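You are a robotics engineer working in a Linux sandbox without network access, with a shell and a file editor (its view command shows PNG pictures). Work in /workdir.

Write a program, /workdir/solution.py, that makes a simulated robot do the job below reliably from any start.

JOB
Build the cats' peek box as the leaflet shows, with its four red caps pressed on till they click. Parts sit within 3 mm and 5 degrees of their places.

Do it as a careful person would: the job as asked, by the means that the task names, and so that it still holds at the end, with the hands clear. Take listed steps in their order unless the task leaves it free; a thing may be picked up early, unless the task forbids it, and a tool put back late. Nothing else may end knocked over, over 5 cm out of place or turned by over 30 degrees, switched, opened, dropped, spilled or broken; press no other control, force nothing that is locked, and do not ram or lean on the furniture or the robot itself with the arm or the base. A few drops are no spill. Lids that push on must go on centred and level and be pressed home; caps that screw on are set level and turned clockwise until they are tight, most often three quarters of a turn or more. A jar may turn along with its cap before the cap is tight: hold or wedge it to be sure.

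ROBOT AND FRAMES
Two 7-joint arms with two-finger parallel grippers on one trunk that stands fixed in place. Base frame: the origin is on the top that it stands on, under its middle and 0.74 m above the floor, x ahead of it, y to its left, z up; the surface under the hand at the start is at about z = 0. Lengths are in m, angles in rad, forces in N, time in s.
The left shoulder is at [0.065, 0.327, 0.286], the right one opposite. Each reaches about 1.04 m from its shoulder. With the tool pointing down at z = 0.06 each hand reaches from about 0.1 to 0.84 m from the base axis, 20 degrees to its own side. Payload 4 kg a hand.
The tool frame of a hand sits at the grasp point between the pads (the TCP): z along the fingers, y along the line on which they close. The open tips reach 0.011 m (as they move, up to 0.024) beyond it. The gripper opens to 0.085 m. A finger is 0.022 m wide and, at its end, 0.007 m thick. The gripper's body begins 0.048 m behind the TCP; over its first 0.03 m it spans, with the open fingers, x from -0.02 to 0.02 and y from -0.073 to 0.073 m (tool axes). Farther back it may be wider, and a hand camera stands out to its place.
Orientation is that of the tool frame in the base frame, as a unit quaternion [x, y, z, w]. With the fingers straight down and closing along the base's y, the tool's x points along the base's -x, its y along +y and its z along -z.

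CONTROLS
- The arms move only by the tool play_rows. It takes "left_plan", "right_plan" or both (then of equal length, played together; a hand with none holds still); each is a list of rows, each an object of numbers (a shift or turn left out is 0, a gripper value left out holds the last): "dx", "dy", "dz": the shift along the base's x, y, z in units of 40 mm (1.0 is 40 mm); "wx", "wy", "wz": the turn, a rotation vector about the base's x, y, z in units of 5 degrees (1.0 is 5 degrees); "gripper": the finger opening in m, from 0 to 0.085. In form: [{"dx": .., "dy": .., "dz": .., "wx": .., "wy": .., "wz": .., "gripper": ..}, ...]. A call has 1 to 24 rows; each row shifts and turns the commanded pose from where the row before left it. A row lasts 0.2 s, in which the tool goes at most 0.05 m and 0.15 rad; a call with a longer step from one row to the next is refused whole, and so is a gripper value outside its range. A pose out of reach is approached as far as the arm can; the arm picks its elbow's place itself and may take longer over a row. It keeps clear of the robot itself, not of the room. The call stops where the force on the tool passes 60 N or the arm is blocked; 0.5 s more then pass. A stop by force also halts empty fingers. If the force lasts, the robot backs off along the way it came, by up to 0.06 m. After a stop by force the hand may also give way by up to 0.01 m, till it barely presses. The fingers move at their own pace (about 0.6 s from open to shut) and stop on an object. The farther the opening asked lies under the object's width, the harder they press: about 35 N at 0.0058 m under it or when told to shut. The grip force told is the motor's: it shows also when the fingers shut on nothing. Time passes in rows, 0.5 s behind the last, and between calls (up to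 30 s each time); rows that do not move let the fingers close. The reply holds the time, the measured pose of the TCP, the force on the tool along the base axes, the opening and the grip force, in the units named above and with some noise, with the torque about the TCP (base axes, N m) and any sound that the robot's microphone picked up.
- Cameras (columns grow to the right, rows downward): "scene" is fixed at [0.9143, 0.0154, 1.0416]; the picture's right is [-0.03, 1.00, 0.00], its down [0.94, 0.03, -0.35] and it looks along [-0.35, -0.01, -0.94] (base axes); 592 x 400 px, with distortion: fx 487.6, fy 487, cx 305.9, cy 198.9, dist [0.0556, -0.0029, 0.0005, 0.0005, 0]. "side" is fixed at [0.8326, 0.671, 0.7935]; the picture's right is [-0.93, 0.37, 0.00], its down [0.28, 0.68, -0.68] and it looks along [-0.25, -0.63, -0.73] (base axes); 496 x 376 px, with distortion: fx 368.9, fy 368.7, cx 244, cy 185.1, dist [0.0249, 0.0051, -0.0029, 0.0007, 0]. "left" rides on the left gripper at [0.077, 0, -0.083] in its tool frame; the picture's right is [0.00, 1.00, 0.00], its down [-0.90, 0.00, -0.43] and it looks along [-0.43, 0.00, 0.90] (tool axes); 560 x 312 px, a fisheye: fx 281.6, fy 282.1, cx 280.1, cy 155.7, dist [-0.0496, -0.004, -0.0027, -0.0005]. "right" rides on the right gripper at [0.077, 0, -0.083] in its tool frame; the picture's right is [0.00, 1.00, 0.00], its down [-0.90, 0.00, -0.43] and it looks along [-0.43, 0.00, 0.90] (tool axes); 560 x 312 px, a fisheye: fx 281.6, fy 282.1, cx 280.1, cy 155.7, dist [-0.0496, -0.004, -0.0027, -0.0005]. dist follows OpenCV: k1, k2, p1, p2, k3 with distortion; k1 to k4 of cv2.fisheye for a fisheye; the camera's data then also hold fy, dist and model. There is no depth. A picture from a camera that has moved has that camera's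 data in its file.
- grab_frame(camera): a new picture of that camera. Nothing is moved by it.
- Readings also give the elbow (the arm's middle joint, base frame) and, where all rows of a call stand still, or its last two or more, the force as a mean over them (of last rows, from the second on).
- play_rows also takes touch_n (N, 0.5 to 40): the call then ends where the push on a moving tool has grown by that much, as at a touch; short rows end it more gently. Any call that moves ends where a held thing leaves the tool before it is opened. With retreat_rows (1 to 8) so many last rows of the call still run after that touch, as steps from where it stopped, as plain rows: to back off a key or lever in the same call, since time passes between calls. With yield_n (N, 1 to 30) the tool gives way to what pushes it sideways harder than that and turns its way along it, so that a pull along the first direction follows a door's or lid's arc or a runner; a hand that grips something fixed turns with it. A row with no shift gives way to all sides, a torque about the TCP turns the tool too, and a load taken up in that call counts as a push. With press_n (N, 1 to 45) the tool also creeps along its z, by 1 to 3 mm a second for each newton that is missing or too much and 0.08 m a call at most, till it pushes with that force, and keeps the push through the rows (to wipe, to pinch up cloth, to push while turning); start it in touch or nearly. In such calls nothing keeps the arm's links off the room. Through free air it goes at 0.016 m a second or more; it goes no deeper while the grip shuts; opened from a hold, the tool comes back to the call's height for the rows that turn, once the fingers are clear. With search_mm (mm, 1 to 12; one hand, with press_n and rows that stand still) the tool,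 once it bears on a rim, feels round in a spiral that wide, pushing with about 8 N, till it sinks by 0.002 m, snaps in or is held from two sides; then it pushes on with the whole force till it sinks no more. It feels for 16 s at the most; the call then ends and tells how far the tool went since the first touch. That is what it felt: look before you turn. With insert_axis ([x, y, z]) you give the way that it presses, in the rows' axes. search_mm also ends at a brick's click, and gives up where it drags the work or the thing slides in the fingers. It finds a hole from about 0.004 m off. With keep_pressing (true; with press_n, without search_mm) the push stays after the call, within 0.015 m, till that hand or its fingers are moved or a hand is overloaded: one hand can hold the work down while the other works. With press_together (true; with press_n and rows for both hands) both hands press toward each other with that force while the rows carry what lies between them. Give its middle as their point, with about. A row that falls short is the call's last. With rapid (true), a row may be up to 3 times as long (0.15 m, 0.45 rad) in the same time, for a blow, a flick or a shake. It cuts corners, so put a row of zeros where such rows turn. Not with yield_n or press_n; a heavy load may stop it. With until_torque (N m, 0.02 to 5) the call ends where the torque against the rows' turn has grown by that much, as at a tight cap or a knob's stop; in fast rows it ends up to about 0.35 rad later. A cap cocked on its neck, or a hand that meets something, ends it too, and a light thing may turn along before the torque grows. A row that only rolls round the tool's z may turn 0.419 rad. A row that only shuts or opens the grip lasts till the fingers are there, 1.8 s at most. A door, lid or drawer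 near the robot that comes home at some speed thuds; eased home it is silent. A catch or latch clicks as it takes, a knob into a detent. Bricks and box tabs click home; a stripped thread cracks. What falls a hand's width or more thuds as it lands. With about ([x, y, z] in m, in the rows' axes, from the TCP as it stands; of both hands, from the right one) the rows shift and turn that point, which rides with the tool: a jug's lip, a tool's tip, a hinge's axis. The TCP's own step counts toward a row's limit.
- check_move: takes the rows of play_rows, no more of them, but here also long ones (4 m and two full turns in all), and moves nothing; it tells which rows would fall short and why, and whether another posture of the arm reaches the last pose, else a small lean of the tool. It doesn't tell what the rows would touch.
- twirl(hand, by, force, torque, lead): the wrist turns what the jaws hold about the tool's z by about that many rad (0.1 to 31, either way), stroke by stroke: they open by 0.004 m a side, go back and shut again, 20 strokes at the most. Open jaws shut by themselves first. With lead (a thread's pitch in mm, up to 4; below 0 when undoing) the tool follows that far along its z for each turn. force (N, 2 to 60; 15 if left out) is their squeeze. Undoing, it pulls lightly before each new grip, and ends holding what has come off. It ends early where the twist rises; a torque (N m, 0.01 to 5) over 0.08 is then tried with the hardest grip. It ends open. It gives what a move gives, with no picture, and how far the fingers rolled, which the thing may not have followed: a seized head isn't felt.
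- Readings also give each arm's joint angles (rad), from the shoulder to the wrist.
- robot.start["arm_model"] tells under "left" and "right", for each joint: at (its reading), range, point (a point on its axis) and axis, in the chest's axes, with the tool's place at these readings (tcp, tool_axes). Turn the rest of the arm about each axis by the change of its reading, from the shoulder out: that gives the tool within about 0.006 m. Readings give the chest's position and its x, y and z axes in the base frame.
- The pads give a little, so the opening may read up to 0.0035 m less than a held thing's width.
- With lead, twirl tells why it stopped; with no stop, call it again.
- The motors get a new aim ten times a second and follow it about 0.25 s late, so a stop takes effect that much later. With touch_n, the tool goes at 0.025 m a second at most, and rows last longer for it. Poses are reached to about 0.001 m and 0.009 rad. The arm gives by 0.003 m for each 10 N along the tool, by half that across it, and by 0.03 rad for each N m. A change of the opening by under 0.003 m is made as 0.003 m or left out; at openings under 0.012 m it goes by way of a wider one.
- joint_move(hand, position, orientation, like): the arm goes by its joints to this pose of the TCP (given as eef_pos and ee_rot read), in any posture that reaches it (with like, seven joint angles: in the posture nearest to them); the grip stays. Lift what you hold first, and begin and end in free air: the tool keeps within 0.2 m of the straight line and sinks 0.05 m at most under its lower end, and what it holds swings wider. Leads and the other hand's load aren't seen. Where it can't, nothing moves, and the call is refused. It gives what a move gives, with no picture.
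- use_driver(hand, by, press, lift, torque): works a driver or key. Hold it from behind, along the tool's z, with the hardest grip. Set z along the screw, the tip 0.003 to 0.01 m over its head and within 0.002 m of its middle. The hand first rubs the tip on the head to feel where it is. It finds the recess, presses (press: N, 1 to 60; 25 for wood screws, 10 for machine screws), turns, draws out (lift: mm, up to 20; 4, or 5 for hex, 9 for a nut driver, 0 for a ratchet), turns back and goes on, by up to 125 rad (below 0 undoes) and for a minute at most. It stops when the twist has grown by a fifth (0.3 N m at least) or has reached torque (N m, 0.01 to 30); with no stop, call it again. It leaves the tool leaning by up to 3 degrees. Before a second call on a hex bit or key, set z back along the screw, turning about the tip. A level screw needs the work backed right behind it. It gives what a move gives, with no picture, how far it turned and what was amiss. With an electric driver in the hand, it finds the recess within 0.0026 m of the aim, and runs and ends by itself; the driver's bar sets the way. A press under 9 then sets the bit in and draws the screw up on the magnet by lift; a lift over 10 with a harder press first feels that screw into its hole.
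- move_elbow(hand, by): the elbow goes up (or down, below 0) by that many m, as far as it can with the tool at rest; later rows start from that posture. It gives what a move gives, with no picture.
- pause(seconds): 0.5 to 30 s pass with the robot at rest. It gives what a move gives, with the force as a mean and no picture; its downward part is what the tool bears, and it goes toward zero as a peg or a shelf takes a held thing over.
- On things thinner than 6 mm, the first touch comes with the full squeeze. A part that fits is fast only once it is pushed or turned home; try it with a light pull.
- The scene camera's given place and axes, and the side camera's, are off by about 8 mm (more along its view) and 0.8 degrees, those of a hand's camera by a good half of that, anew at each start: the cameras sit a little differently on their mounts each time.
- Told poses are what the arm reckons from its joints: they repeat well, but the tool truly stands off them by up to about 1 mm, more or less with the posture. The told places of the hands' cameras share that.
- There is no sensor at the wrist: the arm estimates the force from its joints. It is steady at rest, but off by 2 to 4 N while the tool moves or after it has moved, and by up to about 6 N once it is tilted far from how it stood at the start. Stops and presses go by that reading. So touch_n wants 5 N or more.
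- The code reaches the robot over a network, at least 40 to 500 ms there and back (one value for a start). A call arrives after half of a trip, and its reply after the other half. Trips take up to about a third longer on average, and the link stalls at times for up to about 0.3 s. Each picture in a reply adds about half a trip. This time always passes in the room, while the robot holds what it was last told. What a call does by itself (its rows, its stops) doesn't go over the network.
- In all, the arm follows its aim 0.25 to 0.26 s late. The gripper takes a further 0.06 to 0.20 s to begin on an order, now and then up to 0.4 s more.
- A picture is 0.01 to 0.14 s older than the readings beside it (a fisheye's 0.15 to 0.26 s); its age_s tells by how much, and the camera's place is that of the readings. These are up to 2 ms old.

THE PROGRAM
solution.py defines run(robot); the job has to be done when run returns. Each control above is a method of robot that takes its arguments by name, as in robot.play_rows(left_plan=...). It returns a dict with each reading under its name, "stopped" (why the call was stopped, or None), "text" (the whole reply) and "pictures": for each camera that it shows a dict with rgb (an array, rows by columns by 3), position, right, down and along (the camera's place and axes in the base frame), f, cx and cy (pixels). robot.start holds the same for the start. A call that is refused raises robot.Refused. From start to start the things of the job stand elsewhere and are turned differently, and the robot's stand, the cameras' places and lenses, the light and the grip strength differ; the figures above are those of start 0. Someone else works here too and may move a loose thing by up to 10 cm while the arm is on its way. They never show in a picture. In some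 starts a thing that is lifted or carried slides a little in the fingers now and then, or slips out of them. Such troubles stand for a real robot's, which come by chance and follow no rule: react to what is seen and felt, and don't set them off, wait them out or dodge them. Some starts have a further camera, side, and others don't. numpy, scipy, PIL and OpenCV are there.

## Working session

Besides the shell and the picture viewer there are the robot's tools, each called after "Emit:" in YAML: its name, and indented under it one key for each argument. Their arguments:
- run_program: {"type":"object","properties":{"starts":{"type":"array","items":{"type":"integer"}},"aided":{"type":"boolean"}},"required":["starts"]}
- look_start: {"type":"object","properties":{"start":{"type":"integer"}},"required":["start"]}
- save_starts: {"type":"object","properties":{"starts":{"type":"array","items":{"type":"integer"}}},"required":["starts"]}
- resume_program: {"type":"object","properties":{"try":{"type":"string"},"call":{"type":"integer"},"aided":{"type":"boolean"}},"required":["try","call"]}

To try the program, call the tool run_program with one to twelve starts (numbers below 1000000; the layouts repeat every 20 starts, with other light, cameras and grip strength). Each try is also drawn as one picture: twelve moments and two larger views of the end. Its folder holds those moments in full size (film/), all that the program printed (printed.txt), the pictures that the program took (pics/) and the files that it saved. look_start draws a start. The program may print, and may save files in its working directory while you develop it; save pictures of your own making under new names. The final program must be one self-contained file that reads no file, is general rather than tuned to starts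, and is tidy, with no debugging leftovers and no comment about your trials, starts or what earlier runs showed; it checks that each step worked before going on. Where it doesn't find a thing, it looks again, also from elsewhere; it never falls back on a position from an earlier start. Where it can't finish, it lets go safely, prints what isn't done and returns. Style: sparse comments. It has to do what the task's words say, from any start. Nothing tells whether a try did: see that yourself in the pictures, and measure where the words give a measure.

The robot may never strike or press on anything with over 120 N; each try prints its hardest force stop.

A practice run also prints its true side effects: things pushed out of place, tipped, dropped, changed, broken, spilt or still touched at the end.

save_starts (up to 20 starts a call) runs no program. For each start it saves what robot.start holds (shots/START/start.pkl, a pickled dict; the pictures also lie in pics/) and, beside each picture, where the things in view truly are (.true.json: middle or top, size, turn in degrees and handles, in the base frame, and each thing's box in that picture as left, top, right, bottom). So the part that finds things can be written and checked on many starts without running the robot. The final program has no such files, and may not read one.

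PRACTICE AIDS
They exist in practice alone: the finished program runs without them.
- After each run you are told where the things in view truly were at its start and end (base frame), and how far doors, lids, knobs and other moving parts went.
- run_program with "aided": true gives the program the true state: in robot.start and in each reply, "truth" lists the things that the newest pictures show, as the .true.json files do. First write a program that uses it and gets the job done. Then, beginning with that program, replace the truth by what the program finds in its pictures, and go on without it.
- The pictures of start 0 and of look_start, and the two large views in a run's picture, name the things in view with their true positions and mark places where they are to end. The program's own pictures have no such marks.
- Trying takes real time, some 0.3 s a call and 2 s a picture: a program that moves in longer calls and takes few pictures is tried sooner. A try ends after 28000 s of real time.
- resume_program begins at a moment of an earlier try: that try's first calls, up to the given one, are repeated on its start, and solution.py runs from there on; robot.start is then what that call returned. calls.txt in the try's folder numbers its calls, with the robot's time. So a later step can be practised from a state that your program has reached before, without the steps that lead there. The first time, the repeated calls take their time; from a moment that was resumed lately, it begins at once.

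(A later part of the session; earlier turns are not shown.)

```bash
cd /workdir && cat src/e_arm.py src/f_room.py
```

```text
# ---------------------------------------------------------------- arms

UPPER_ARM, FOREARM, WRIST_TO_TCP = 0.4208, 0.3143, 0.3096
WIDE_OPEN = 0.085
ROW_KEYS = ('dx', 'dy', 'dz', 'wx', 'wy', 'wz')
ROW_UNITS = np.repeat([0.04, math.radians(5)], 3)


class Setback(Exception):
    """A step did not go as planned."""


class Lost(Setback):
    """A part is not where it was."""

    def __init__(self, shape, near):
        super().__init__(f'lost a {shape.name}')
        self.shape, self.near = shape, near


def tip_reach(width):
    return math.sqrt(0.0575 ** 2 - (width / 2 - 0.0055) ** 2) - 0.0335


def gripper(width):
    """The hand as boxes in its tool frame: the two pads first, the camera and the wrist last."""
    h, t = width / 2 / MM, tip_reach(width) / MM
    links = [(-11, 11, h, h + 7.5, t - 37.5, t), (-19.5, 19.5, h, h + 15, t - 52, t - 37.5),
             (-14, 14, h + 15, h + 31, t - 60, t - 44), (-19.5, 19.5, min(h, 12), max(h + 31, 62), -95, t - 52)]
    return Boxes.spans(*[(x0, x1, s * y0, s * y1, z0, z1) for x0, x1, y0, y1, z0, z1 in links for s in (-1, 1)],
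                       (-20, 20, -30, 30, -95, -48), (-62, 38, -43, 43, -150, -80), (30, 98, -16, 16, -125, -79),
                       (-47, 76, -50, 50, -180, -125), (-47, 47, -47, 47, -330, -180))


def glide(A, B, count, long_way=False):
    """Poses on the straight line from A to B, leaning and turning evenly."""
    (lean0, yaw0), (lean1, yaw1) = lean_and_yaw(A[:3, :3]), lean_and_yaw(B[:3, :3])
    by = wrapped(yaw1 - yaw0)
    by -= math.copysign(2 * math.pi, by) * long_way
    f = (np.arange(count)[:, None] + 1) / count
    poses = np.tile(np.eye(4), (count, 1, 1))
    poses[:, :3, 3] = A[:3, 3] + f * (B[:3, 3] - A[:3, 3])
    poses[:, :3, :3] = rot(lean0 + f * (lean1 - lean0)) @ rot((yaw0 + f * by) * EZ) @ DOWN
    return poses


def wrapped(angle):
    return (angle + math.pi) % (2 * math.pi) - math.pi


def as_rows(start, poses):
    return [dict(zip(ROW_KEYS, map(float, offset(B, A) / ROW_UNITS))) for A, B in zip([start, *poses], poses)]


def paced(start, poses, step=0.04, spin=0.14):
    """The same path in steps that one row each can take."""
    rows = []
    for A, B in zip([start, *poses], poses):
        d = offset(B, A)
        count = max(1, math.ceil(max(np.linalg.norm(d[:3]) / step, np.linalg.norm(d[3:]) / spin) - 1e-6))
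        rows += [nudged(A, d * (k + 1) / count) for k in range(count)]
    return rows


def backed(tools, by):
    return shifted(tools, -by * tools[..., :3, 2])


def leaning(tools):
    return np.arccos(np.clip(-tools[..., 2, 2], -1, 1))


class Arm:
    def __init__(self, room, side):
        self.room, self.side, self.outward = room, side, 1 if side == 'left' else -1
        start = room.robot.start
        model = start['arm_model'][side]
        chest = pose(start['chest position'], np.transpose(start['chest axes']))
        self.shoulder = apply(chest, np.array([[*model['point'][0][:2], model['point'][1][2]]]))[0]
        self.first_sign = np.sign(model['axis'][0][2])
        self.last_sign = np.sign(np.dot(model['axis'][6], model['tool_axes'][2]))
        self.mount, self.held, self.grip, self.failures = Mount(), None, 0.0, []
        self.aim = self.at()
        self.camera = inv(self.aim) @ View(start['pictures'][side]).told

    def read(self, name):
        return self.room.readings[f'{self.side}_{name}']

    def at(self):
        return pose(self.read('eef_pos'), Rotation.from_quat(self.read('ee_rot')).as_matrix())

    def width(self):
        return float(np.clip(self.read('grip_width'), 0, WIDE_OPEN))

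    def holds(self, width):
        return self.read('grip_force') > 5 and abs(self.width() - width) < 0.0035

    def joints(self, poses):
        """Where the wrist and the raised elbow are at each pose."""
        wrist = backed(poses, WRIST_TO_TCP)[..., :3, 3]
        line = wrist - self.shoulder
        far = np.linalg.norm(line, axis=-1, keepdims=True)
        along = (UPPER_ARM ** 2 - FOREARM ** 2 + far ** 2) / (2 * far)
        up = unit(EZ - line * line[..., 2:] / far ** 2) * np.sqrt(np.maximum(UPPER_ARM ** 2 - along ** 2, 0))
        return wrist, self.shoulder + line * along / far + up

    def bones(self, poses):
        """Points along the arm, from the back of the hand to the elbow."""
        wrist, elbow = self.joints(poses)
        back = backed(poses, 0.2)[..., :3, 3]
        return np.stack([back, *np.linspace((back + wrist) / 2, wrist, 2), *np.linspace(wrist, elbow, 6)[1:]], -2)

    def posture(self, poses):
        """The wrist's distance from the shoulder, its bend and its roll."""
        z, (wrist, elbow) = poses[..., :3, 2], self.joints(poses)
        forearm = unit(wrist - elbow)
        hinge = np.cross(z, forearm)
        roll = np.arctan2((hinge * poses[..., :3, 0]).sum(-1), (hinge * poses[..., :3, 1]).sum(-1))
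        return np.linalg.norm(wrist - self.shoulder, axis=-1), np.arccos(np.clip((forearm * z).sum(-1), -1, 1)), roll

    def strain(self, poses):
        """0 for easy poses, more near the joints' ends, infinite out of reach."""
        far, bend, roll = self.posture(poses)
        cost = (np.maximum(far - 0.67, 0) * 15 + np.maximum(bend - 1.7, 0) * 3 + np.maximum(0.5 - bend, 0) * 3
                + np.maximum(abs(roll) - 2.4, 0) * 2)
        return np.where((far < 0.72) & (far > 0.27) & (bend < 1.96) & (bend > 0.15) & (abs(roll) < 2.9), cost, np.inf)

    def long_way(self, goal):
        """Whether the wrist has to turn the long way round to get to a pose."""
        roll = np.unwrap(self.posture(np.array([self.aim, *glide(self.aim, goal, 12)]))[2])
        now = self.read('joint angles')[6] * self.last_sign
        return abs(now + wrapped(roll[0] - now) + roll[-1] - roll[0]) > math.pi

    def play(self, poses, grip=None, rest=0, **options):
        """Plays one row to each pose and then rests; gives why the arm stopped, if it did."""
        rows = as_rows(self.aim, poses) + [{} for _ in range(rest)]
        if grip is not None:
            rows[0]['gripper'] = float(np.clip(grip, 0, WIDE_OPEN))
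        for i in range(0, len(rows), 24):
            stopped = self.room.call('play_rows', **{f'{self.side}_plan': rows[i:i + 24]}, **options)['stopped']
            if stopped or self.held and not self.holds(self.grip):
                break
        self.aim = poses[-1] if len(poses) else self.aim
        shift, angle = apart(self.aim, self.at())
        if stopped or shift > 1.2 * MM or angle > 0.6:
            self.aim = self.at()
        return stopped

    def slide(self, goal, step=0.03, **options):
        return self.play(paced(self.aim, [goal], step), **options)

    def steer(self, goal, step, **options):
        """Slides to a pose, making up for how far the hand now stands off its aim."""
        self.aim = self.at()
        return self.slide(goal, step, **options)

    def set_grip(self, width):
        self.play([], width, rest=1)

    def reaches(self, poses):
        every = math.ceil(len(poses) / 24)
        rows = as_rows(self.aim, list(poses)[::-every][::-1])
        return 'fall short' not in self.room.robot.check_move(**{f'{self.side}_plan': rows})['text']

    def repose(self, T):
        """Goes to a pose by the joints, ending in the usual elbow-up posture."""
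        _, bend, roll = self.posture(T)
        line = self.joints(T)[0] - self.shoulder
        like = [self.first_sign * math.atan2(line[1], line[0]), 0.6, 0, 1.5, 0, bend, self.last_sign * roll]
        self.room.call('joint_move', hand=self.side, position=T[:3, 3].tolist(), like=list(map(float, like)),
                       orientation=Rotation.from_matrix(T[:3, :3]).as_quat().tolist())
        self.aim = self.at()


# ---------------------------------------------------------------- moving about and looking

CLEARANCE = 0.015
OVER_ALL_PARTS = 0.105
LOOKS = np.array([turn(EZ, yaw) @ DOWN @ turn(EY, lean)
                  for yaw in range(0, 360, 20) for lean in (70, 55, 15, 0, -15, -30, -45)])
AIMS = unit([(0, 0, 1), (-0.3, 0, 1), (0.3, 0, 1)])
DETOURS = np.array(list(itertools.product(np.arange(0.36, 0.7, 0.055), np.arange(-0.42, 0.5, 0.07))))


def surroundings(mat):
    """The table, the leaflet that leans behind the mat, and what stands past the table's right end."""
    foot = mat[0, 3] - 0.18
    leaflet = Boxes.spans((-200, 0, -330, 330, -20, 340)).at(pose((foot, 0, 0), turn(EY, -35)))
    beyond = Boxes.spans((-100, 1100, -1200, -625, 0, 180)).at(pose((0, mat[1, 3], 0)))
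    return Boxes.join([Boxes.spans((-200, 1100, -1200, 1200, -50, 0)), leaflet, beyond])


class Room:
    """The robot, with what it knows of the things around it."""

    def __init__(self, robot):
        self.robot, self.readings = robot, robot.start
        self.arms = [Arm(self, 'left'), Arm(self, 'right')]
        self.things, self.floor, self.clicks = [], None, 0
        self.limits = surroundings(flat(0.55, 0, 0))

    def call(self, name, **arguments):
        try:
            self.readings = getattr(self.robot, name)(**arguments)
        except self.robot.Refused as refusal:
            raise Setback(f'a move was refused: {refusal}') from None
        self.clicks += bool(re.search(r'heard:.*(snap|click)', self.readings['text']))
        return self.readings

    def other(self, arm):
        return self.arms[arm is self.arms[0]]

    def tools(self):
        return {arm.side: arm.at() for arm in self.arms}

    def standing(self, *without):
        return [t for t in self.things if t not in without and not isinstance(t.parent, str)]

    def loose(self, shape):
        return [t for t in self.things if t.shape is shape and t.parent is not self.floor]

    def built(self):
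        return [t for t in self.things if self.floor in t.chain()]

    def over_box(self, points, margin=0.0):
        return (abs(apply(inv(self.floor.at()), points)[:, :2]) < FLOOR.hi[:2] + margin).all(1)

    def obstacles(self, *without):
        return Boxes.join([self.limits] + [t.shape.hull.at(t.at()) for t in self.standing(*without)])

    def bulk(self, arm, width=None):
        """A hand and what it holds, in the tool frame."""
        hand = gripper(arm.width() if width is None else width)
        return Boxes.join([hand, arm.held.shape.hull.at(arm.held.local)]) if arm.held else hand

    def leeway(self, arm, poses, sinking=0.0):
        """The gap from an arm at each pose to the other arm, whose hand may yet sink by so much."""
        other = self.other(arm)
        there = [shifted(other.at(), -by * EZ) for by in {0, sinking / 2, sinking}]
        hands = self.bulk(arm).at(poses).gap(Boxes.join(self.bulk(other).at(T) for T in there), 0.05)
        between = arm.bones(poses)[:, :, None] - other.bones(np.array(there)).reshape(-1, 3)
        return np.minimum(hands, np.linalg.norm(between, axis=-1).min((1, 2)) - 0.13)

    def crowded(self, arm, poses, sinking=0.0):
        """Whether the other arm is too near to each pose."""
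        other = self.other(arm)
        uncrossed = (arm.joints(poses)[0] - other.joints(other.at())[0])[:, 1] * arm.outward
        return (uncrossed < 0.08) | (self.leeway(arm, poses, sinking) < 0.035)

    def route(self, arm, goal, opening):
        """A way to a pose over all that stands between; a load is kept low, and off the box and the table's edge."""
        start, load = arm.aim, arm.held
        relief = Relief(self.obstacles(), CLEARANCE)
        dots = Boxes.join([self.bulk(arm), self.bulk(arm, opening).pick(slice(6))]).dotted(0.025)
        long_way = arm.long_way(goal)
        spin = apart(glide(start, goal, 8, long_way)[0], start)[1] * 8
        direct = np.linalg.norm(goal[:2, 3] - start[:2, 3])
        extra = np.linalg.norm(DETOURS - start[:2, 3], axis=1) + np.linalg.norm(DETOURS - goal[:2, 3], axis=1) - direct
        found = []
        for via in [(start[:2, 3] + goal[:2, 3]) / 2, *DETOURS[extra < (0.25 if load else -1)]]:
            corners = np.array([start[:2, 3], via, goal[:2, 3]])
            marks = np.r_[0, np.cumsum(np.linalg.norm(np.diff(corners, axis=0), axis=1) + 1e-9)]
            count = math.ceil(max(marks[-1] / 0.024, spin / 7.5, 1))
            poses = np.array([start, *glide(start, goal, count, long_way)])
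            for axis in (0, 1):
                poses[:, axis, 3] = np.interp(np.linspace(0, marks[-1], count + 1), marks, corners[:, axis])
            points = apply(poses, dots)
            ground = np.maximum(relief.at(points), 0 if load else OVER_ALL_PARTS)
            needed = poses[:, 2, 3] + (ground + CLEARANCE - points[..., 2]).max(1)
            needed = ndimage.maximum_filter1d(needed, 3, mode='nearest')
            if not load:
                needed = np.maximum(needed, poses[:, 2, 3])
            steps = abs(np.arange(count + 1) - np.arange(count + 1)[:, None])
            needed[[0, -1]] = np.maximum(needed[[0, -1]], poses[[0, -1], 2, 3])
            poses[:, 2, 3] = (needed - 0.02 * steps).max(1)
            cost = 100 * (arm.posture(poses)[0] > 0.722).mean() + marks[-1]
            if load:
                centres = apply(poses, apply(load.local, load.shape.middle[None]))[:, 0]
                risk = 12 * centres[:, 2] + 4 * self.over_box(centres, 0.01) + 30 * np.maximum(centres[:, 0] - 0.66, 0)
                cost += risk.mean() * max(marks[-1], spin / 400)
            found.append((cost, [poses[0], *poses, poses[-1], goal]))
        return np.array(min(found, key=lambda way: way[0])[1])

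    def travel(self, arm, goal, opening=None, make_way=True):
        """Takes a hand to a pose in free air; the other one makes way if it is empty."""
        other = self.other(arm)
        path = self.route(arm, goal, opening)
        if make_way and not other.held and self.crowded(arm, path).any():
            self.park(other)
        if other.held and self.leeway(arm, path[2:]).min() < 0.015:
            raise Setback(f'the {other.side} hand is in the way')
        if not arm.reaches(path):
            high = shifted(goal, max(0, 0.25 - goal[2, 3]) * EZ)
            self.check(arm, arm.slide(shifted(arm.aim, max(0, 0.25 - arm.aim[2, 3]) * EZ)))
            arm.repose(high if np.isfinite(arm.strain(high)) else path[-2])
            path = self.route(arm, goal, opening)
        self.check(arm, arm.play(paced(arm.aim, path), opening, rest=2))
        shift, angle = apart(arm.at(), goal)
        if shift > 0.008 or angle > 3:
            raise Setback(f'the {arm.side} hand fell short of its goal')

    def check(self, arm, stopped=None):
        """Raises a setback where the hand has lost its load or was stopped."""
        if arm.held and not arm.holds(arm.grip):
            part, arm.held = arm.held, None
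            self.things.remove(part)
            raise Lost(part.shape, part.centre(self.tools()))
        if stopped:
            raise Setback(stopped)

    def park(self, arm):
        rest = tool_pose((0.42, arm.outward * 0.52, 0.28), arm.outward * 60)
        if apart(arm.aim, rest)[0] > 0.01:
            self.travel(arm, rest, make_way=False)

    def snap(self, arm):
        view = View(self.robot.grab_frame(camera=arm.side)['pictures'][arm.side], arm.side, arm.mount)
        view.tools = {**self.tools(), arm.side: view.told @ inv(arm.camera)}
        view.robot_boxes = Boxes.join(gripper(a.width()).pick(slice(9 if a is arm else None)).at(view.tools[a.side])
                                      for a in self.arms).grown(MM)
        return view

    def viewpoints(self, arm, thing, distance, taken, sinking):
        """Poses for a hand's camera to look at a thing from, and how poor each one is."""
        other, T = self.other(arm), shifted(thing.at(self.tools()), -sinking / 2 * EZ)
        target = middle(thing.shape, T)
        look, aim, far = np.array(list(itertools.product(range(len(LOOKS)), range(len(AIMS)), range(6)))).T
        R, far = LOOKS[look], 1.17 ** far
        rays = np.einsum('nij,nj->ni', R @ arm.camera[:3, :3], AIMS[aim])
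        eyes = target - rays * distance * far[:, None]
        tools = np.tile(np.eye(4), (len(R), 1, 1))
        tools[:, :3, :3], tools[:, :3, 3] = R, eyes - R @ arm.camera[:3, 3]
        roll = arm.posture(tools)[2] - arm.posture(arm.aim)[2]
        faces = 1 / (thing.shape.hi - thing.shape.lo)
        face_on = abs(rays @ T[:3, :3]) @ faces / np.linalg.norm(faces)
        cost = (arm.strain(tools) + 2.5 * far / (0.3 + 0.7 * face_on) + 0.7 * leaning(tools) + 0.15 * abs(roll)
                + 8 * (1 - AIMS[aim, 2]) + 5 * np.maximum(rays[:, 2] + 0.5, 0)
                + np.linalg.norm(tools[:, :3, 3] - arm.aim[:3, 3], axis=1))
        for view in taken:
            cost += 3 * np.exp((rays @ unit(target - view.eye()[:3, 3]) - 1) * 5)
        cost[apply(tools, gripper(arm.width()).corners().reshape(-1, 3))[..., 2].min(1) < OVER_ALL_PARTS] = np.inf
        best = np.argsort(cost)[:np.isfinite(cost).sum()][:None if other.held else 250]
        if not len(best):
            return []
        cost, tools, eyes = cost[best], tools[best], eyes[best]
        blockers = [self.limits] + [t.shape.core.at(t.at()) for t in self.standing(thing)]
        if other.held:
            blockers.append(gripper(other.width()).at(shifted(other.at(), -sinking / 2 * EZ)))
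        blockers = Boxes.join(blockers)
        cost += 4 * np.mean([blockers.hides(spot, eyes, 0) for spot in apply(T, thing.shape.filling[:12])], 0)
        crowded = self.crowded(arm, tools, sinking)
        unfit = (gripper(arm.width()).at(tools).gap(self.obstacles()) < 0.025) | crowded & bool(other.held)
        return [(c, arm, tool) for c, tool in zip((cost + 0.4 * crowded)[~unfit], tools[~unfit])]

    def look_at(self, thing, distance, taken=(), arms=None, sinking=0.0):
        """A new picture of a thing, from a side that the views taken so far lack."""
        options = [option for arm in arms or self.arms if not arm.held
                   for option in self.viewpoints(arm, thing, distance, taken, sinking)]
        for _, arm, tool in sorted(options, key=lambda option: option[0])[:8]:
            with contextlib.suppress(Setback):
                self.travel(arm, tool)
                return self.snap(arm)
        raise Setback(f'there is no view of the {thing.shape.name}')

    def look_round(self, thing, distance, count, arms=None):
        views = []
        for _ in range(count):
            views.append(self.look_at(thing, distance, views, arms))
        return views
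```

```bash
cd /workdir && cat src/g_find.py src/h_plan.py
```

```text
# ---------------------------------------------------------------- finding the parts

CREDIBLE, SURE = 0.54, 0.7
DISTRICTS = [(0.06, -0.45), (0.05, -0.22), (0.08, 0.02), (0.02, 0.28), (-0.08, -0.38), (0.06, 0.48)]
MOUNTING = sigma(5, 5, 5, 0.6, 0.6, 0.6)
ARM_ERROR = sigma(1.5, 1.5, 1.5, 0.25, 0.25, 0.25)
SEATED = 0.0022


def find_mat(views, centre, reach):
    """The pose of the mat within reach (x, y) of a centre, as the best match of a blue oblong, or None."""
    cell, best, found = 0.005, 0.15, None
    span = BOARD.hi[:2] + reach + 0.03
    grid = np.stack(np.meshgrid(*(np.arange(-s, s, cell) for s in span), [MAT_TOP], indexing='ij'), -1)[:, :, 0]
    size = np.round(BOARD.hi[1::-1] / cell).astype(int) * 2 + 1
    tints = [view.tint('blue') * view.open_sight() for view in views]
    for yaw in range(-20, 21):
        spots = apply(flat(centre[0], centre[1], 0, yaw), grid)
        cells = [view.cells(view.project(spots)) for view in views]
        blue = (sum(tint[at] for tint, at in zip(tints, cells))
                / (sum(view.open_sight()[at] for view, at in zip(views, cells)) + 0.1))
        inner, outer = (cv2.boxFilter(blue, -1, tuple(size + rim), normalize=False) for rim in (0, 10))
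        score = (3 * inner - 2 * outer) / size.prod() * (abs(grid[..., :2]) < reach).all(-1)
        if score.max() > best:
            best, found = score.max(), flat(*spots.reshape(-1, 3)[score.argmax(), :2], 0, yaw)
    return found


def lead(views, thing, scene):
    """By how much the pictures favour a thing's pose over its lookalikes."""
    merits = [merit(views, Thing(thing.shape, T), scene) for T in lookalikes(thing.shape, thing.local)]
    return merits[0] - max(merits[1:], default=-100)


def on_mat(T):
    return flat(T[0, 3], T[1, 3], MAT_TOP, math.degrees(math.atan2(T[1, 0], T[0, 0])))


def marker(spot):
    """A stand-in to look at for the patch of table round a spot."""
    return Thing(PATCH, pose((spot[0], spot[1], 0)))


class Lookout(Room):
    """Finds the parts, and keeps track of them."""

    def survey(self):
        for arm in self.arms:
            arm.slide(shifted(arm.aim, max(0, 0.34 - arm.aim[2, 3]) * EZ))
            arm.repose(tool_pose((0.47, arm.outward * 0.4, 0.34), arm.outward * 60))
        scene = View(self.robot.grab_frame(camera='scene')['pictures']['scene'])
        self.board = Thing(BOARD, self.locate_mat([scene], (0.52, 0), (0.2, 0.35)))
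        self.limits = surroundings(self.board.local)
        views = self.calibrate()
        for spot in self.districts()[:4]:
            views += self.look_round(marker(spot), 0.31, 3)
        self.board.local = self.locate_mat(views, self.board.centre(), (0.06, 0.06))
        fit(views, [self.board], {self.board: sigma(10, 10, 0.1, 0.05, 0.05, 1)}, self.things, (6, 5, 4, 3, 2, 1.5, 1))
        self.things.append(self.board)
        self.limits = surroundings(self.board.local)
        for shape, (x, y), reach in [(LID, (-0.065, -0.28), (0.15, 0.15)), *[(s, (0, 0.28), (0.2, 0.15)) for s in PANELS],
                                     (POST, (0.04, -0.2), (0.18, 0.4)), (CAP, (0.04, 0), (0.18, 0.5))]:
            for thing in self.candidates(views, shape, apply(self.board.local, np.array([[x, y, 0]]))[0], reach):
                if self.missing(shape) and self.has_room(thing):
                    self.things.append(thing)
            if shape is LONG_DIVIDER:
                self.adjust(views)
        for shape in SEATS:
            self.hunt(shape)

    def locate_mat(self, views, centre, reach):
        for spots in ((), (0.25, -0.25), (0.0,)):
            views += [view for y in spots for view in self.look_round(marker((0.55, y)), 0.36, 2)]
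            found = find_mat(views, centre, reach)
            if found is not None:
                return found
        raise Setback('the mat is not to be seen')

    def calibrate(self):
        """Finds the floor, and from it how the hands' cameras truly sit."""
        centre = self.board.centre()
        for distance in (0.25, 0.3):
            views = [view for arm in self.arms for view in self.look_round(marker(centre), distance, 4, [arm])]
            for T in search(views, FLOOR, centre, (0.15, 0.15), [self.board], count=3):
                self.floor = Thing(FLOOR, on_mat(T))
                for arm in self.arms:
                    arm.mount.local = np.eye(4)
                free = {self.floor: sigma(10, 10, 0.05, 0.02, 0.02, 3), **{arm.mount: MOUNTING for arm in self.arms}}
                fit(views, [self.floor], free, (), (12, 10, 8, 8, 6, 6, 4, 4, 3, 3, 2, 2, 1.5))
                self.things = [self.floor]
                self.adjust(views)
                if min(support([view], self.floor)[0] for view in views) > CREDIBLE:
                    return views
                for view in views:
                    view.local = np.eye(4)
        raise Setback('the floor is not to be seen')

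    def adjust(self, views):
        """Makes the cameras' mounts and the things agree best with all the views."""
        free = {arm.mount: MOUNTING for arm in self.arms}
        free.update({view: sigma(0.4, 0.4, 0.4, 0.06, 0.06, 0.06) for view in views})
        things = [t for t in self.things if t.shape is not BOARD]
        free.update({t: sigma(2, 2, 0.05 if t is self.floor else 1, 0.05, 0.05, 1) for t in things})
        fit(views, things, free, self.things, (2, 1.5, 1, 1, 0.8, 0.8))

    def districts(self):
        return list(apply(self.board.local, np.array([(x, y, 0) for x, y in DISTRICTS])))

    def missing(self, shape):
        return max(len(SEATS.get(shape, ())), 1) - sum(t.shape is shape for t in self.things)

    def has_room(self, thing):
        """Whether a thing would rest on something there, and not inside it."""
        others = Boxes.join([self.limits.pick([0])] + [t.shape.core.at(t.at()) for t in self.standing(thing)])
        inside = others.distance(apply(thing.local, thing.shape.filling)) < -MM
        return inside.mean() < 0.2 and thing.shape.hull.at(thing.local).gap(others) < 0.005

    def candidates(self, views, shape, centre, reach, tumbled=False, seeds=()):
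        """The poses of a shape near a spot that the views bear out, best first."""
        scene = self.standing()
        count = 3 + 2 * self.missing(shape)
        poses = [T for anyhow in {False, tumbled} for T in search(views, shape, centre, reach, scene, (), anyhow, count)]
        if shape is POST:
            poses += [T for T in (self.board.local @ seat(x, y, 10.5) for x, y in RACK)
                      if (abs(T[:2, 3] - centre[:2]) < reach).all()]
        things = [Thing(shape, T) for T in [*seeds, *poses]]
        things = [t for t in things if self.has_room(t) or t.local[2, 3] > 0]
        things = [t for t in things if refine(views, t, scene) > CREDIBLE and self.has_room(t)]
        return sorted(things, key=lambda t: -merit(views, t, scene))

    def inspect(self, thing, views):
        """Looks at a loose thing from near by till its pose is beyond doubt, adding to views; tells if it is there."""
        distance, searched = 0.17 + thing.shape.radius / 2, False
        for _ in range(7):
            near = [v for v in views if np.linalg.norm(v.eye()[:3, 3] - thing.centre()) < 1.6 * distance
                    and v.open_sight()[v.cells(v.project(thing.centre()))]]
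            scene = self.standing(thing)
            if len(near) >= 2:
                trial = Thing(thing.shape, thing.local)
                share = refine(near, trial, scene)
                if share < SURE and len(near) >= 3 and not searched:
                    self.things.remove(thing)
                    found = self.candidates(near, thing.shape, thing.centre(), (0.02, 0.02), True, [trial.local])
                    self.things.append(thing)
                    if not found:
                        return False
                    trial, share, searched = found[0], SURE, True
                if share > CREDIBLE:
                    thing.local = trial.local
                    if (share >= SURE or searched) and lead(near, thing, scene) > (15 if thing.shape is POST else 4):
                        return True
            views.append(self.look_at(thing, distance, near))
        return searched

    def hunt(self, shape, near=None):
        """Searches till all the parts of a shape are accounted for: round a spot first, and then all over."""
        for spot in [near] * 2 * (near is not None) + self.districts():
            if not self.missing(shape):
                return
            views = self.look_round(marker(spot), 0.26, 4)
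            for thing in self.candidates(views, shape, np.array(spot), (0.15, 0.15), True):
                if self.missing(shape) and self.has_room(thing):
                    self.things.append(thing)
                    if not self.inspect(thing, views):
                        self.things.remove(thing)

    def register(self, views, *without):
        """Lays the box on some views, with a little play for each arm's reckoning; gives its support."""
        things = [t for t in self.built() if t not in without]
        free = {self.floor: sigma(3, 3, 0.5, 0.05, 0.05, 1), **{view: ARM_ERROR for view in views}}
        fit(views, things, free, self.things, (4, 3, 2.2, 1.6, 1.2, 1, 0.8))
        return pooled_support(views, things, self.things)

    def sits(self, part, views):
        """Whether the views show a part of the box on its seat, or too little of it to doubt that."""
        trial, scene = Thing(part.shape, part.at()), self.standing(part)
        fit(views, [trial], {trial: sigma(2, 2, 3, 1, 1, 2)}, scene)
        share, seen = support(views, trial, scene)
        return seen < 12 or (share > CREDIBLE and misfit(part.shape, trial.local, part.at()) < SEATED
                             and lead(views, trial, scene) > -10)

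    def review(self):
        """Looks the box over: finds it again if it has moved, and takes the parts that do not sit for loose ones."""
        views = self.look_round(marker(self.floor.centre()), 0.27, 4)
        if self.register(views) < CREDIBLE:
            scene = [t for t in self.standing() if t not in self.built()]
            places = [T @ way for T in search(views, FLOOR, self.floor.centre(), (0.12, 0.12), scene, count=4)
                      for way in FLOOR.alike]
            tried = []
            for T in [self.floor.local] + [T for T in places if apart(T, self.floor.local)[1] < 90]:
                self.floor.local = on_mat(T)
                for view in views:
                    view.local = np.eye(4)
                tried.append((self.register(views), self.floor.local))
            self.floor.local = max(tried, key=lambda trial: trial[0])[1]
            self.register(views)
        for part in self.built():
            if part.shape in SEATS and not self.sits(part, views):
                part.parent, part.local = None, part.at()


# ---------------------------------------------------------------- choosing grasps

HAND_OVER_COST = 3.0
STAND_OFF = 0.05


def pinches(shape):
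    """Ways to pinch a part: spot, closing axis, way in, width, the tips' depth past the spot (mm), and drawback."""
    if shape is POST:
        for across, z, depth, pitch in itertools.product((EX, EY), (28, 42, 56), (4, 14), range(0, 360, 15)):
            yield (0, 0, z), across, turn(across, pitch) @ -EZ, 25.8, depth, (14 - depth) / 25 + (56 - z) / 200
    elif shape is CAP:
        for yaw, (z, depth), pitch in itertools.product(range(0, 180, 30), ((10, 7), (10, 3), (13, 4)), range(0, 360, 15)):
            across = turn(EZ, yaw) @ EX
            yield (0, 0, z), across, turn(across, pitch) @ -EZ, 23.8, depth, (z - depth - 3) / 8
    elif shape is LID:
        for yaw, pitch in itertools.product(range(0, 180, 30), range(-45, 46, 15)):
            across = turn(EZ, yaw) @ EX
            yield (0, 0, 20), across, turn(across, pitch) @ -EZ, 21.6, 10 - abs(pitch) / 15, 0
    else:
        end, _, height = shape.hi / MM
        for x in np.arange(-8, 9) * 10:
            for (z, way), pitch in itertools.product(((height - 9, -EZ), (9, EZ)), range(-45, 46, 15)):
                if abs(x) < end - 9:
                    yield (x, 0, z), EY, turn(EY, pitch) @ way, 5, 9, abs(pitch) / 100
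            for way, depth in itertools.product((EY, -EY), (1.8, 7)):
                if abs(x) < end - 9:
                    yield (x, 0, height / 2), EZ, way, height, depth, 0.5 - depth / 20
            for way, roll, depth in itertools.product((EY, -EY), (-28, -20, -10, 10, 20, 28), (0, 1.8)):
                if abs(x) < end - 20 and x % 20 == 0:
                    R, (sine, cosine) = turn(EX, roll), turn(EZ, abs(roll))[1, :2]
                    yield ((x, 0, height / 2), R @ EZ, R @ way, height * cosine + 5 * sine, depth + height / 2 * sine,
                           1 + abs(roll) / 20 - depth / 10)
        for side, z, pitch in itertools.product((-1, 1), (10, height / 2, height - 10), range(-45, 46, 15)):
            yield (side * (end - 9), 0, z), EY, turn(EY, pitch) @ EX * -side, 5, 9, 0.3


@functools.cache
def grasps(shape):
    """Tool poses in a part's frame, the part's width between the pads, and each one's drawback."""
    rows = []
    for (spot, across, way, width, depth, cost), flip in itertools.product(pinches(shape), (1, -1)):
        G = pose(np.array(spot) * MM + way * (depth * MM - tip_reach(width * MM)),
                 np.column_stack([np.cross(flip * across, way), flip * across, way]))
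        if gripper(width * MM).pick(slice(2, None)).at(G).gap(shape.core) > 2 * MM:
            off_centre = apply(inv(G), shape.middle[None])[0, 0]
            rows.append((G, width * MM, cost + 5 * abs(off_centre + 0.02) * (shape in PANELS)))
    return [np.array(column) for column in zip(*rows)]


def tightness(gaps, least=0.4 * MM):
    return np.where(gaps > least, 0.5 * (1 - gaps / 0.012) ** 2, np.inf)


def hardship(arm, tools, widths, obstacles):
    """How awkward it is to bring the fingers to each of these poses; infinite where it can't be done."""
    _, first, back = np.unique(np.c_[tools.reshape(-1, 16), widths].round(4) + 0, True, True, axis=0)
    tools, widths = tools[first], widths[first]
    cost = sum(arm.strain(T) for T in (tools, backed(tools, STAND_OFF), shifted(tools, 0.09 * EZ))) / 3
    cost = np.where(leaning(tools) < 1.7, cost + 0.8 * leaning(tools) ** 2, np.inf)
    for failed in arm.failures:
        cost += 1.5 * np.exp(-(np.linalg.norm(tools[:, :3, 3] - failed[:3, 3], axis=1) / 0.02) ** 2
                             - (np.linalg.norm(tools[:, :3, :3] - failed[:3, :3], axis=(1, 2)) / 0.6) ** 2)
    obstacles = obstacles.pick(np.linalg.norm(obstacles.poses[:, :3, 3] - tools[0, :3, 3], axis=1)
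                               < 0.45 + np.linalg.norm(obstacles.half, axis=1))
    for width in np.unique(widths):
        for slack, by in ((0, 0), (0.012, 0), (0.012, 0.015), (0.012, 0.033), (0.012, STAND_OFF)):
            which = np.flatnonzero(np.isfinite(cost) & (widths == width))
            if len(which):
                hand = gripper(width + slack)
                hand = hand.grown(0.003 * (np.arange(len(hand.half))[:, None] > 1))
                cost[which] += tightness(hand.at(backed(tools[which], by)).gap(obstacles, 0.012))
    return cost[back.ravel()]


class Plan:
    """Which hand takes a part and how; with a hand-over, which takes it from there and where."""

    def __init__(self, cost, part, seat, holds, meeting=None):
        self.cost, self.part, self.seat, self.holds, self.meeting = cost, part, seat, holds, meeting


class Planner(Lookout):
    def pick_costs(self, part):
        poses, widths, costs = grasps(part.shape)
        return {arm: costs + hardship(arm, part.local @ poses, widths, self.obstacles(part)) for arm in self.arms}

    def seat_costs(self, shape, seat, obstacles):
        """For each hand and grasp, the cost of filling a seat, and the best way round for the part to sit."""
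        poses, widths, _ = grasps(shape)
        seats, result = seat @ np.array(shape.alike), {}
        tools = (self.floor.at() @ seats)[:, None] @ poses
        for arm in self.arms:
            cost = hardship(arm, tools.reshape(-1, 4, 4), np.tile(widths, len(seats)), obstacles)
            cost = cost.reshape(len(seats), -1)
            result[arm] = cost.min(0), seats[cost.argmin(0)]
        return result

    def plan(self, parts, seats):
        """The next move of the best pairing of parts and seats."""
        picks = [self.pick_costs(part) for part in parts]
        fills = [self.seat_costs(parts[0].shape, seat, self.obstacles(*parts)) for seat in seats]
        table = np.array([[min(min((pick[arm] + fill[arm][0]).min(),
                                   pick[arm].min() + fill[self.other(arm)][0].min() + HAND_OVER_COST + 1, 50)
                               for arm in self.arms) for fill in fills] for pick in picks])
        pairs = sorted(zip(*optimize.linear_sum_assignment(table)), key=lambda pair: table[pair])
        for i, j in pairs + sorted(np.ndindex(table.shape), key=lambda pair: table[pair]):
            best = None
            for arm in self.arms:
                cost = picks[i][arm] + fills[j][arm][0]
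                g = cost.argmin()
                if cost[g] < (best.cost if best else np.inf):
                    best = Plan(cost[g], parts[i], fills[j][arm][1][g], [(arm, g)])
            for arm in self.arms:
                best = self.plan_hand_over(parts[i], arm, picks[i][arm], *fills[j][self.other(arm)], best)
            if best:
                return best
        raise Setback(f'there is no way to take a {parts[0].shape.name}')

    def plan_hand_over(self, part, giver, pick, fill, seats, best):
        """A plan with a hand-over, if that beats the best one so far."""
        poses, widths, costs = grasps(part.shape)
        taker, fill, tried = self.other(giver), fill + costs, 0
        for g in np.argsort(pick):
            bound = (best.cost if best else 50) - HAND_OVER_COST - pick[g]
            takes = np.flatnonzero(fill < bound)
            if not len(takes) or tried > 8:
                break
            cost = fill[takes]
            for width in np.unique(widths[takes]):
                which = widths[takes] == width
                for mine, theirs, by, least in ((0, 0, 0, 0.5), (0.016, 0, 0, 0.5), (0, 0.016, 0, 3), (0, 0.016, 0.02, 3)):
                    hands = gripper(width + theirs).at(backed(poses[takes[which]], by))
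                    cost[which] += tightness(hands.gap(gripper(widths[g] + mine).at(poses[g]), 0.012), least * MM) / 2
            for k in np.argsort(cost)[:3]:
                if cost[k] < bound:
                    tried += 1
                    strain, meeting = self.meeting(part, giver, g, takes[k])
                    total = pick[g] + cost[k] + strain + HAND_OVER_COST
                    if total < (best.cost if best else np.inf):
                        best = Plan(total, part, seats[takes[k]], [(giver, g), (taker, takes[k])], meeting)
        return best

    def meeting(self, part, giver, first, second):
        """The cost of the best pose in the air for a part held by both hands, and that pose."""
        shape, (poses, widths, _) = part.shape, grasps(part.shape)
        wrists = backed(poses[[first, second]], WRIST_TO_TCP)[:, :3, 3]
        across = swing(unit(wrists[0] - wrists[1]), giver.outward * EY)
        turns = [turn(EZ, yaw) @ turn(EY, spin) @ across for yaw in (-25, 0, 25) for spin in range(0, 360, 20)]
        spots = [(x, y, 0) for x in (0.44, 0.51, 0.58) for y in np.arange(-0.24, 0.35, 0.08)]
        T = placed(shape, np.repeat(spots, len(turns), 0), np.tile(turns, (len(spots), 1, 1)))
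        T = T[np.maximum(leaning(T @ poses[first]), leaning(T @ poses[second])) < 1.75]
        if not len(T):
            return np.inf, None
        hands = [gripper(widths[g] + 0.02).at(poses[g]) for g in (first, second)]
        points = apply(T, Boxes.join([shape.hull, *hands]).dotted(0.04))
        T[:, 2, 3] += (Relief(self.obstacles(part), 0.03).at(points) + 0.03 - points[..., 2]).max(1)
        centres = middle(shape, T)
        cost = (4 * centres[:, 2] + 0.4 * self.over_box(centres, 0.02)
                + 0.5 * np.linalg.norm(centres - part.centre(), axis=1) - 0.6)
        for arm, g in ((giver, first), (self.other(giver), second)):
            for by in (0, 0.09):
                cost += arm.strain(backed(T @ poses[g], by)) / 2 + 0.05 * leaning(T @ poses[g]) ** 2
        return max(cost.min(), 0), T[cost.argmin()]
```

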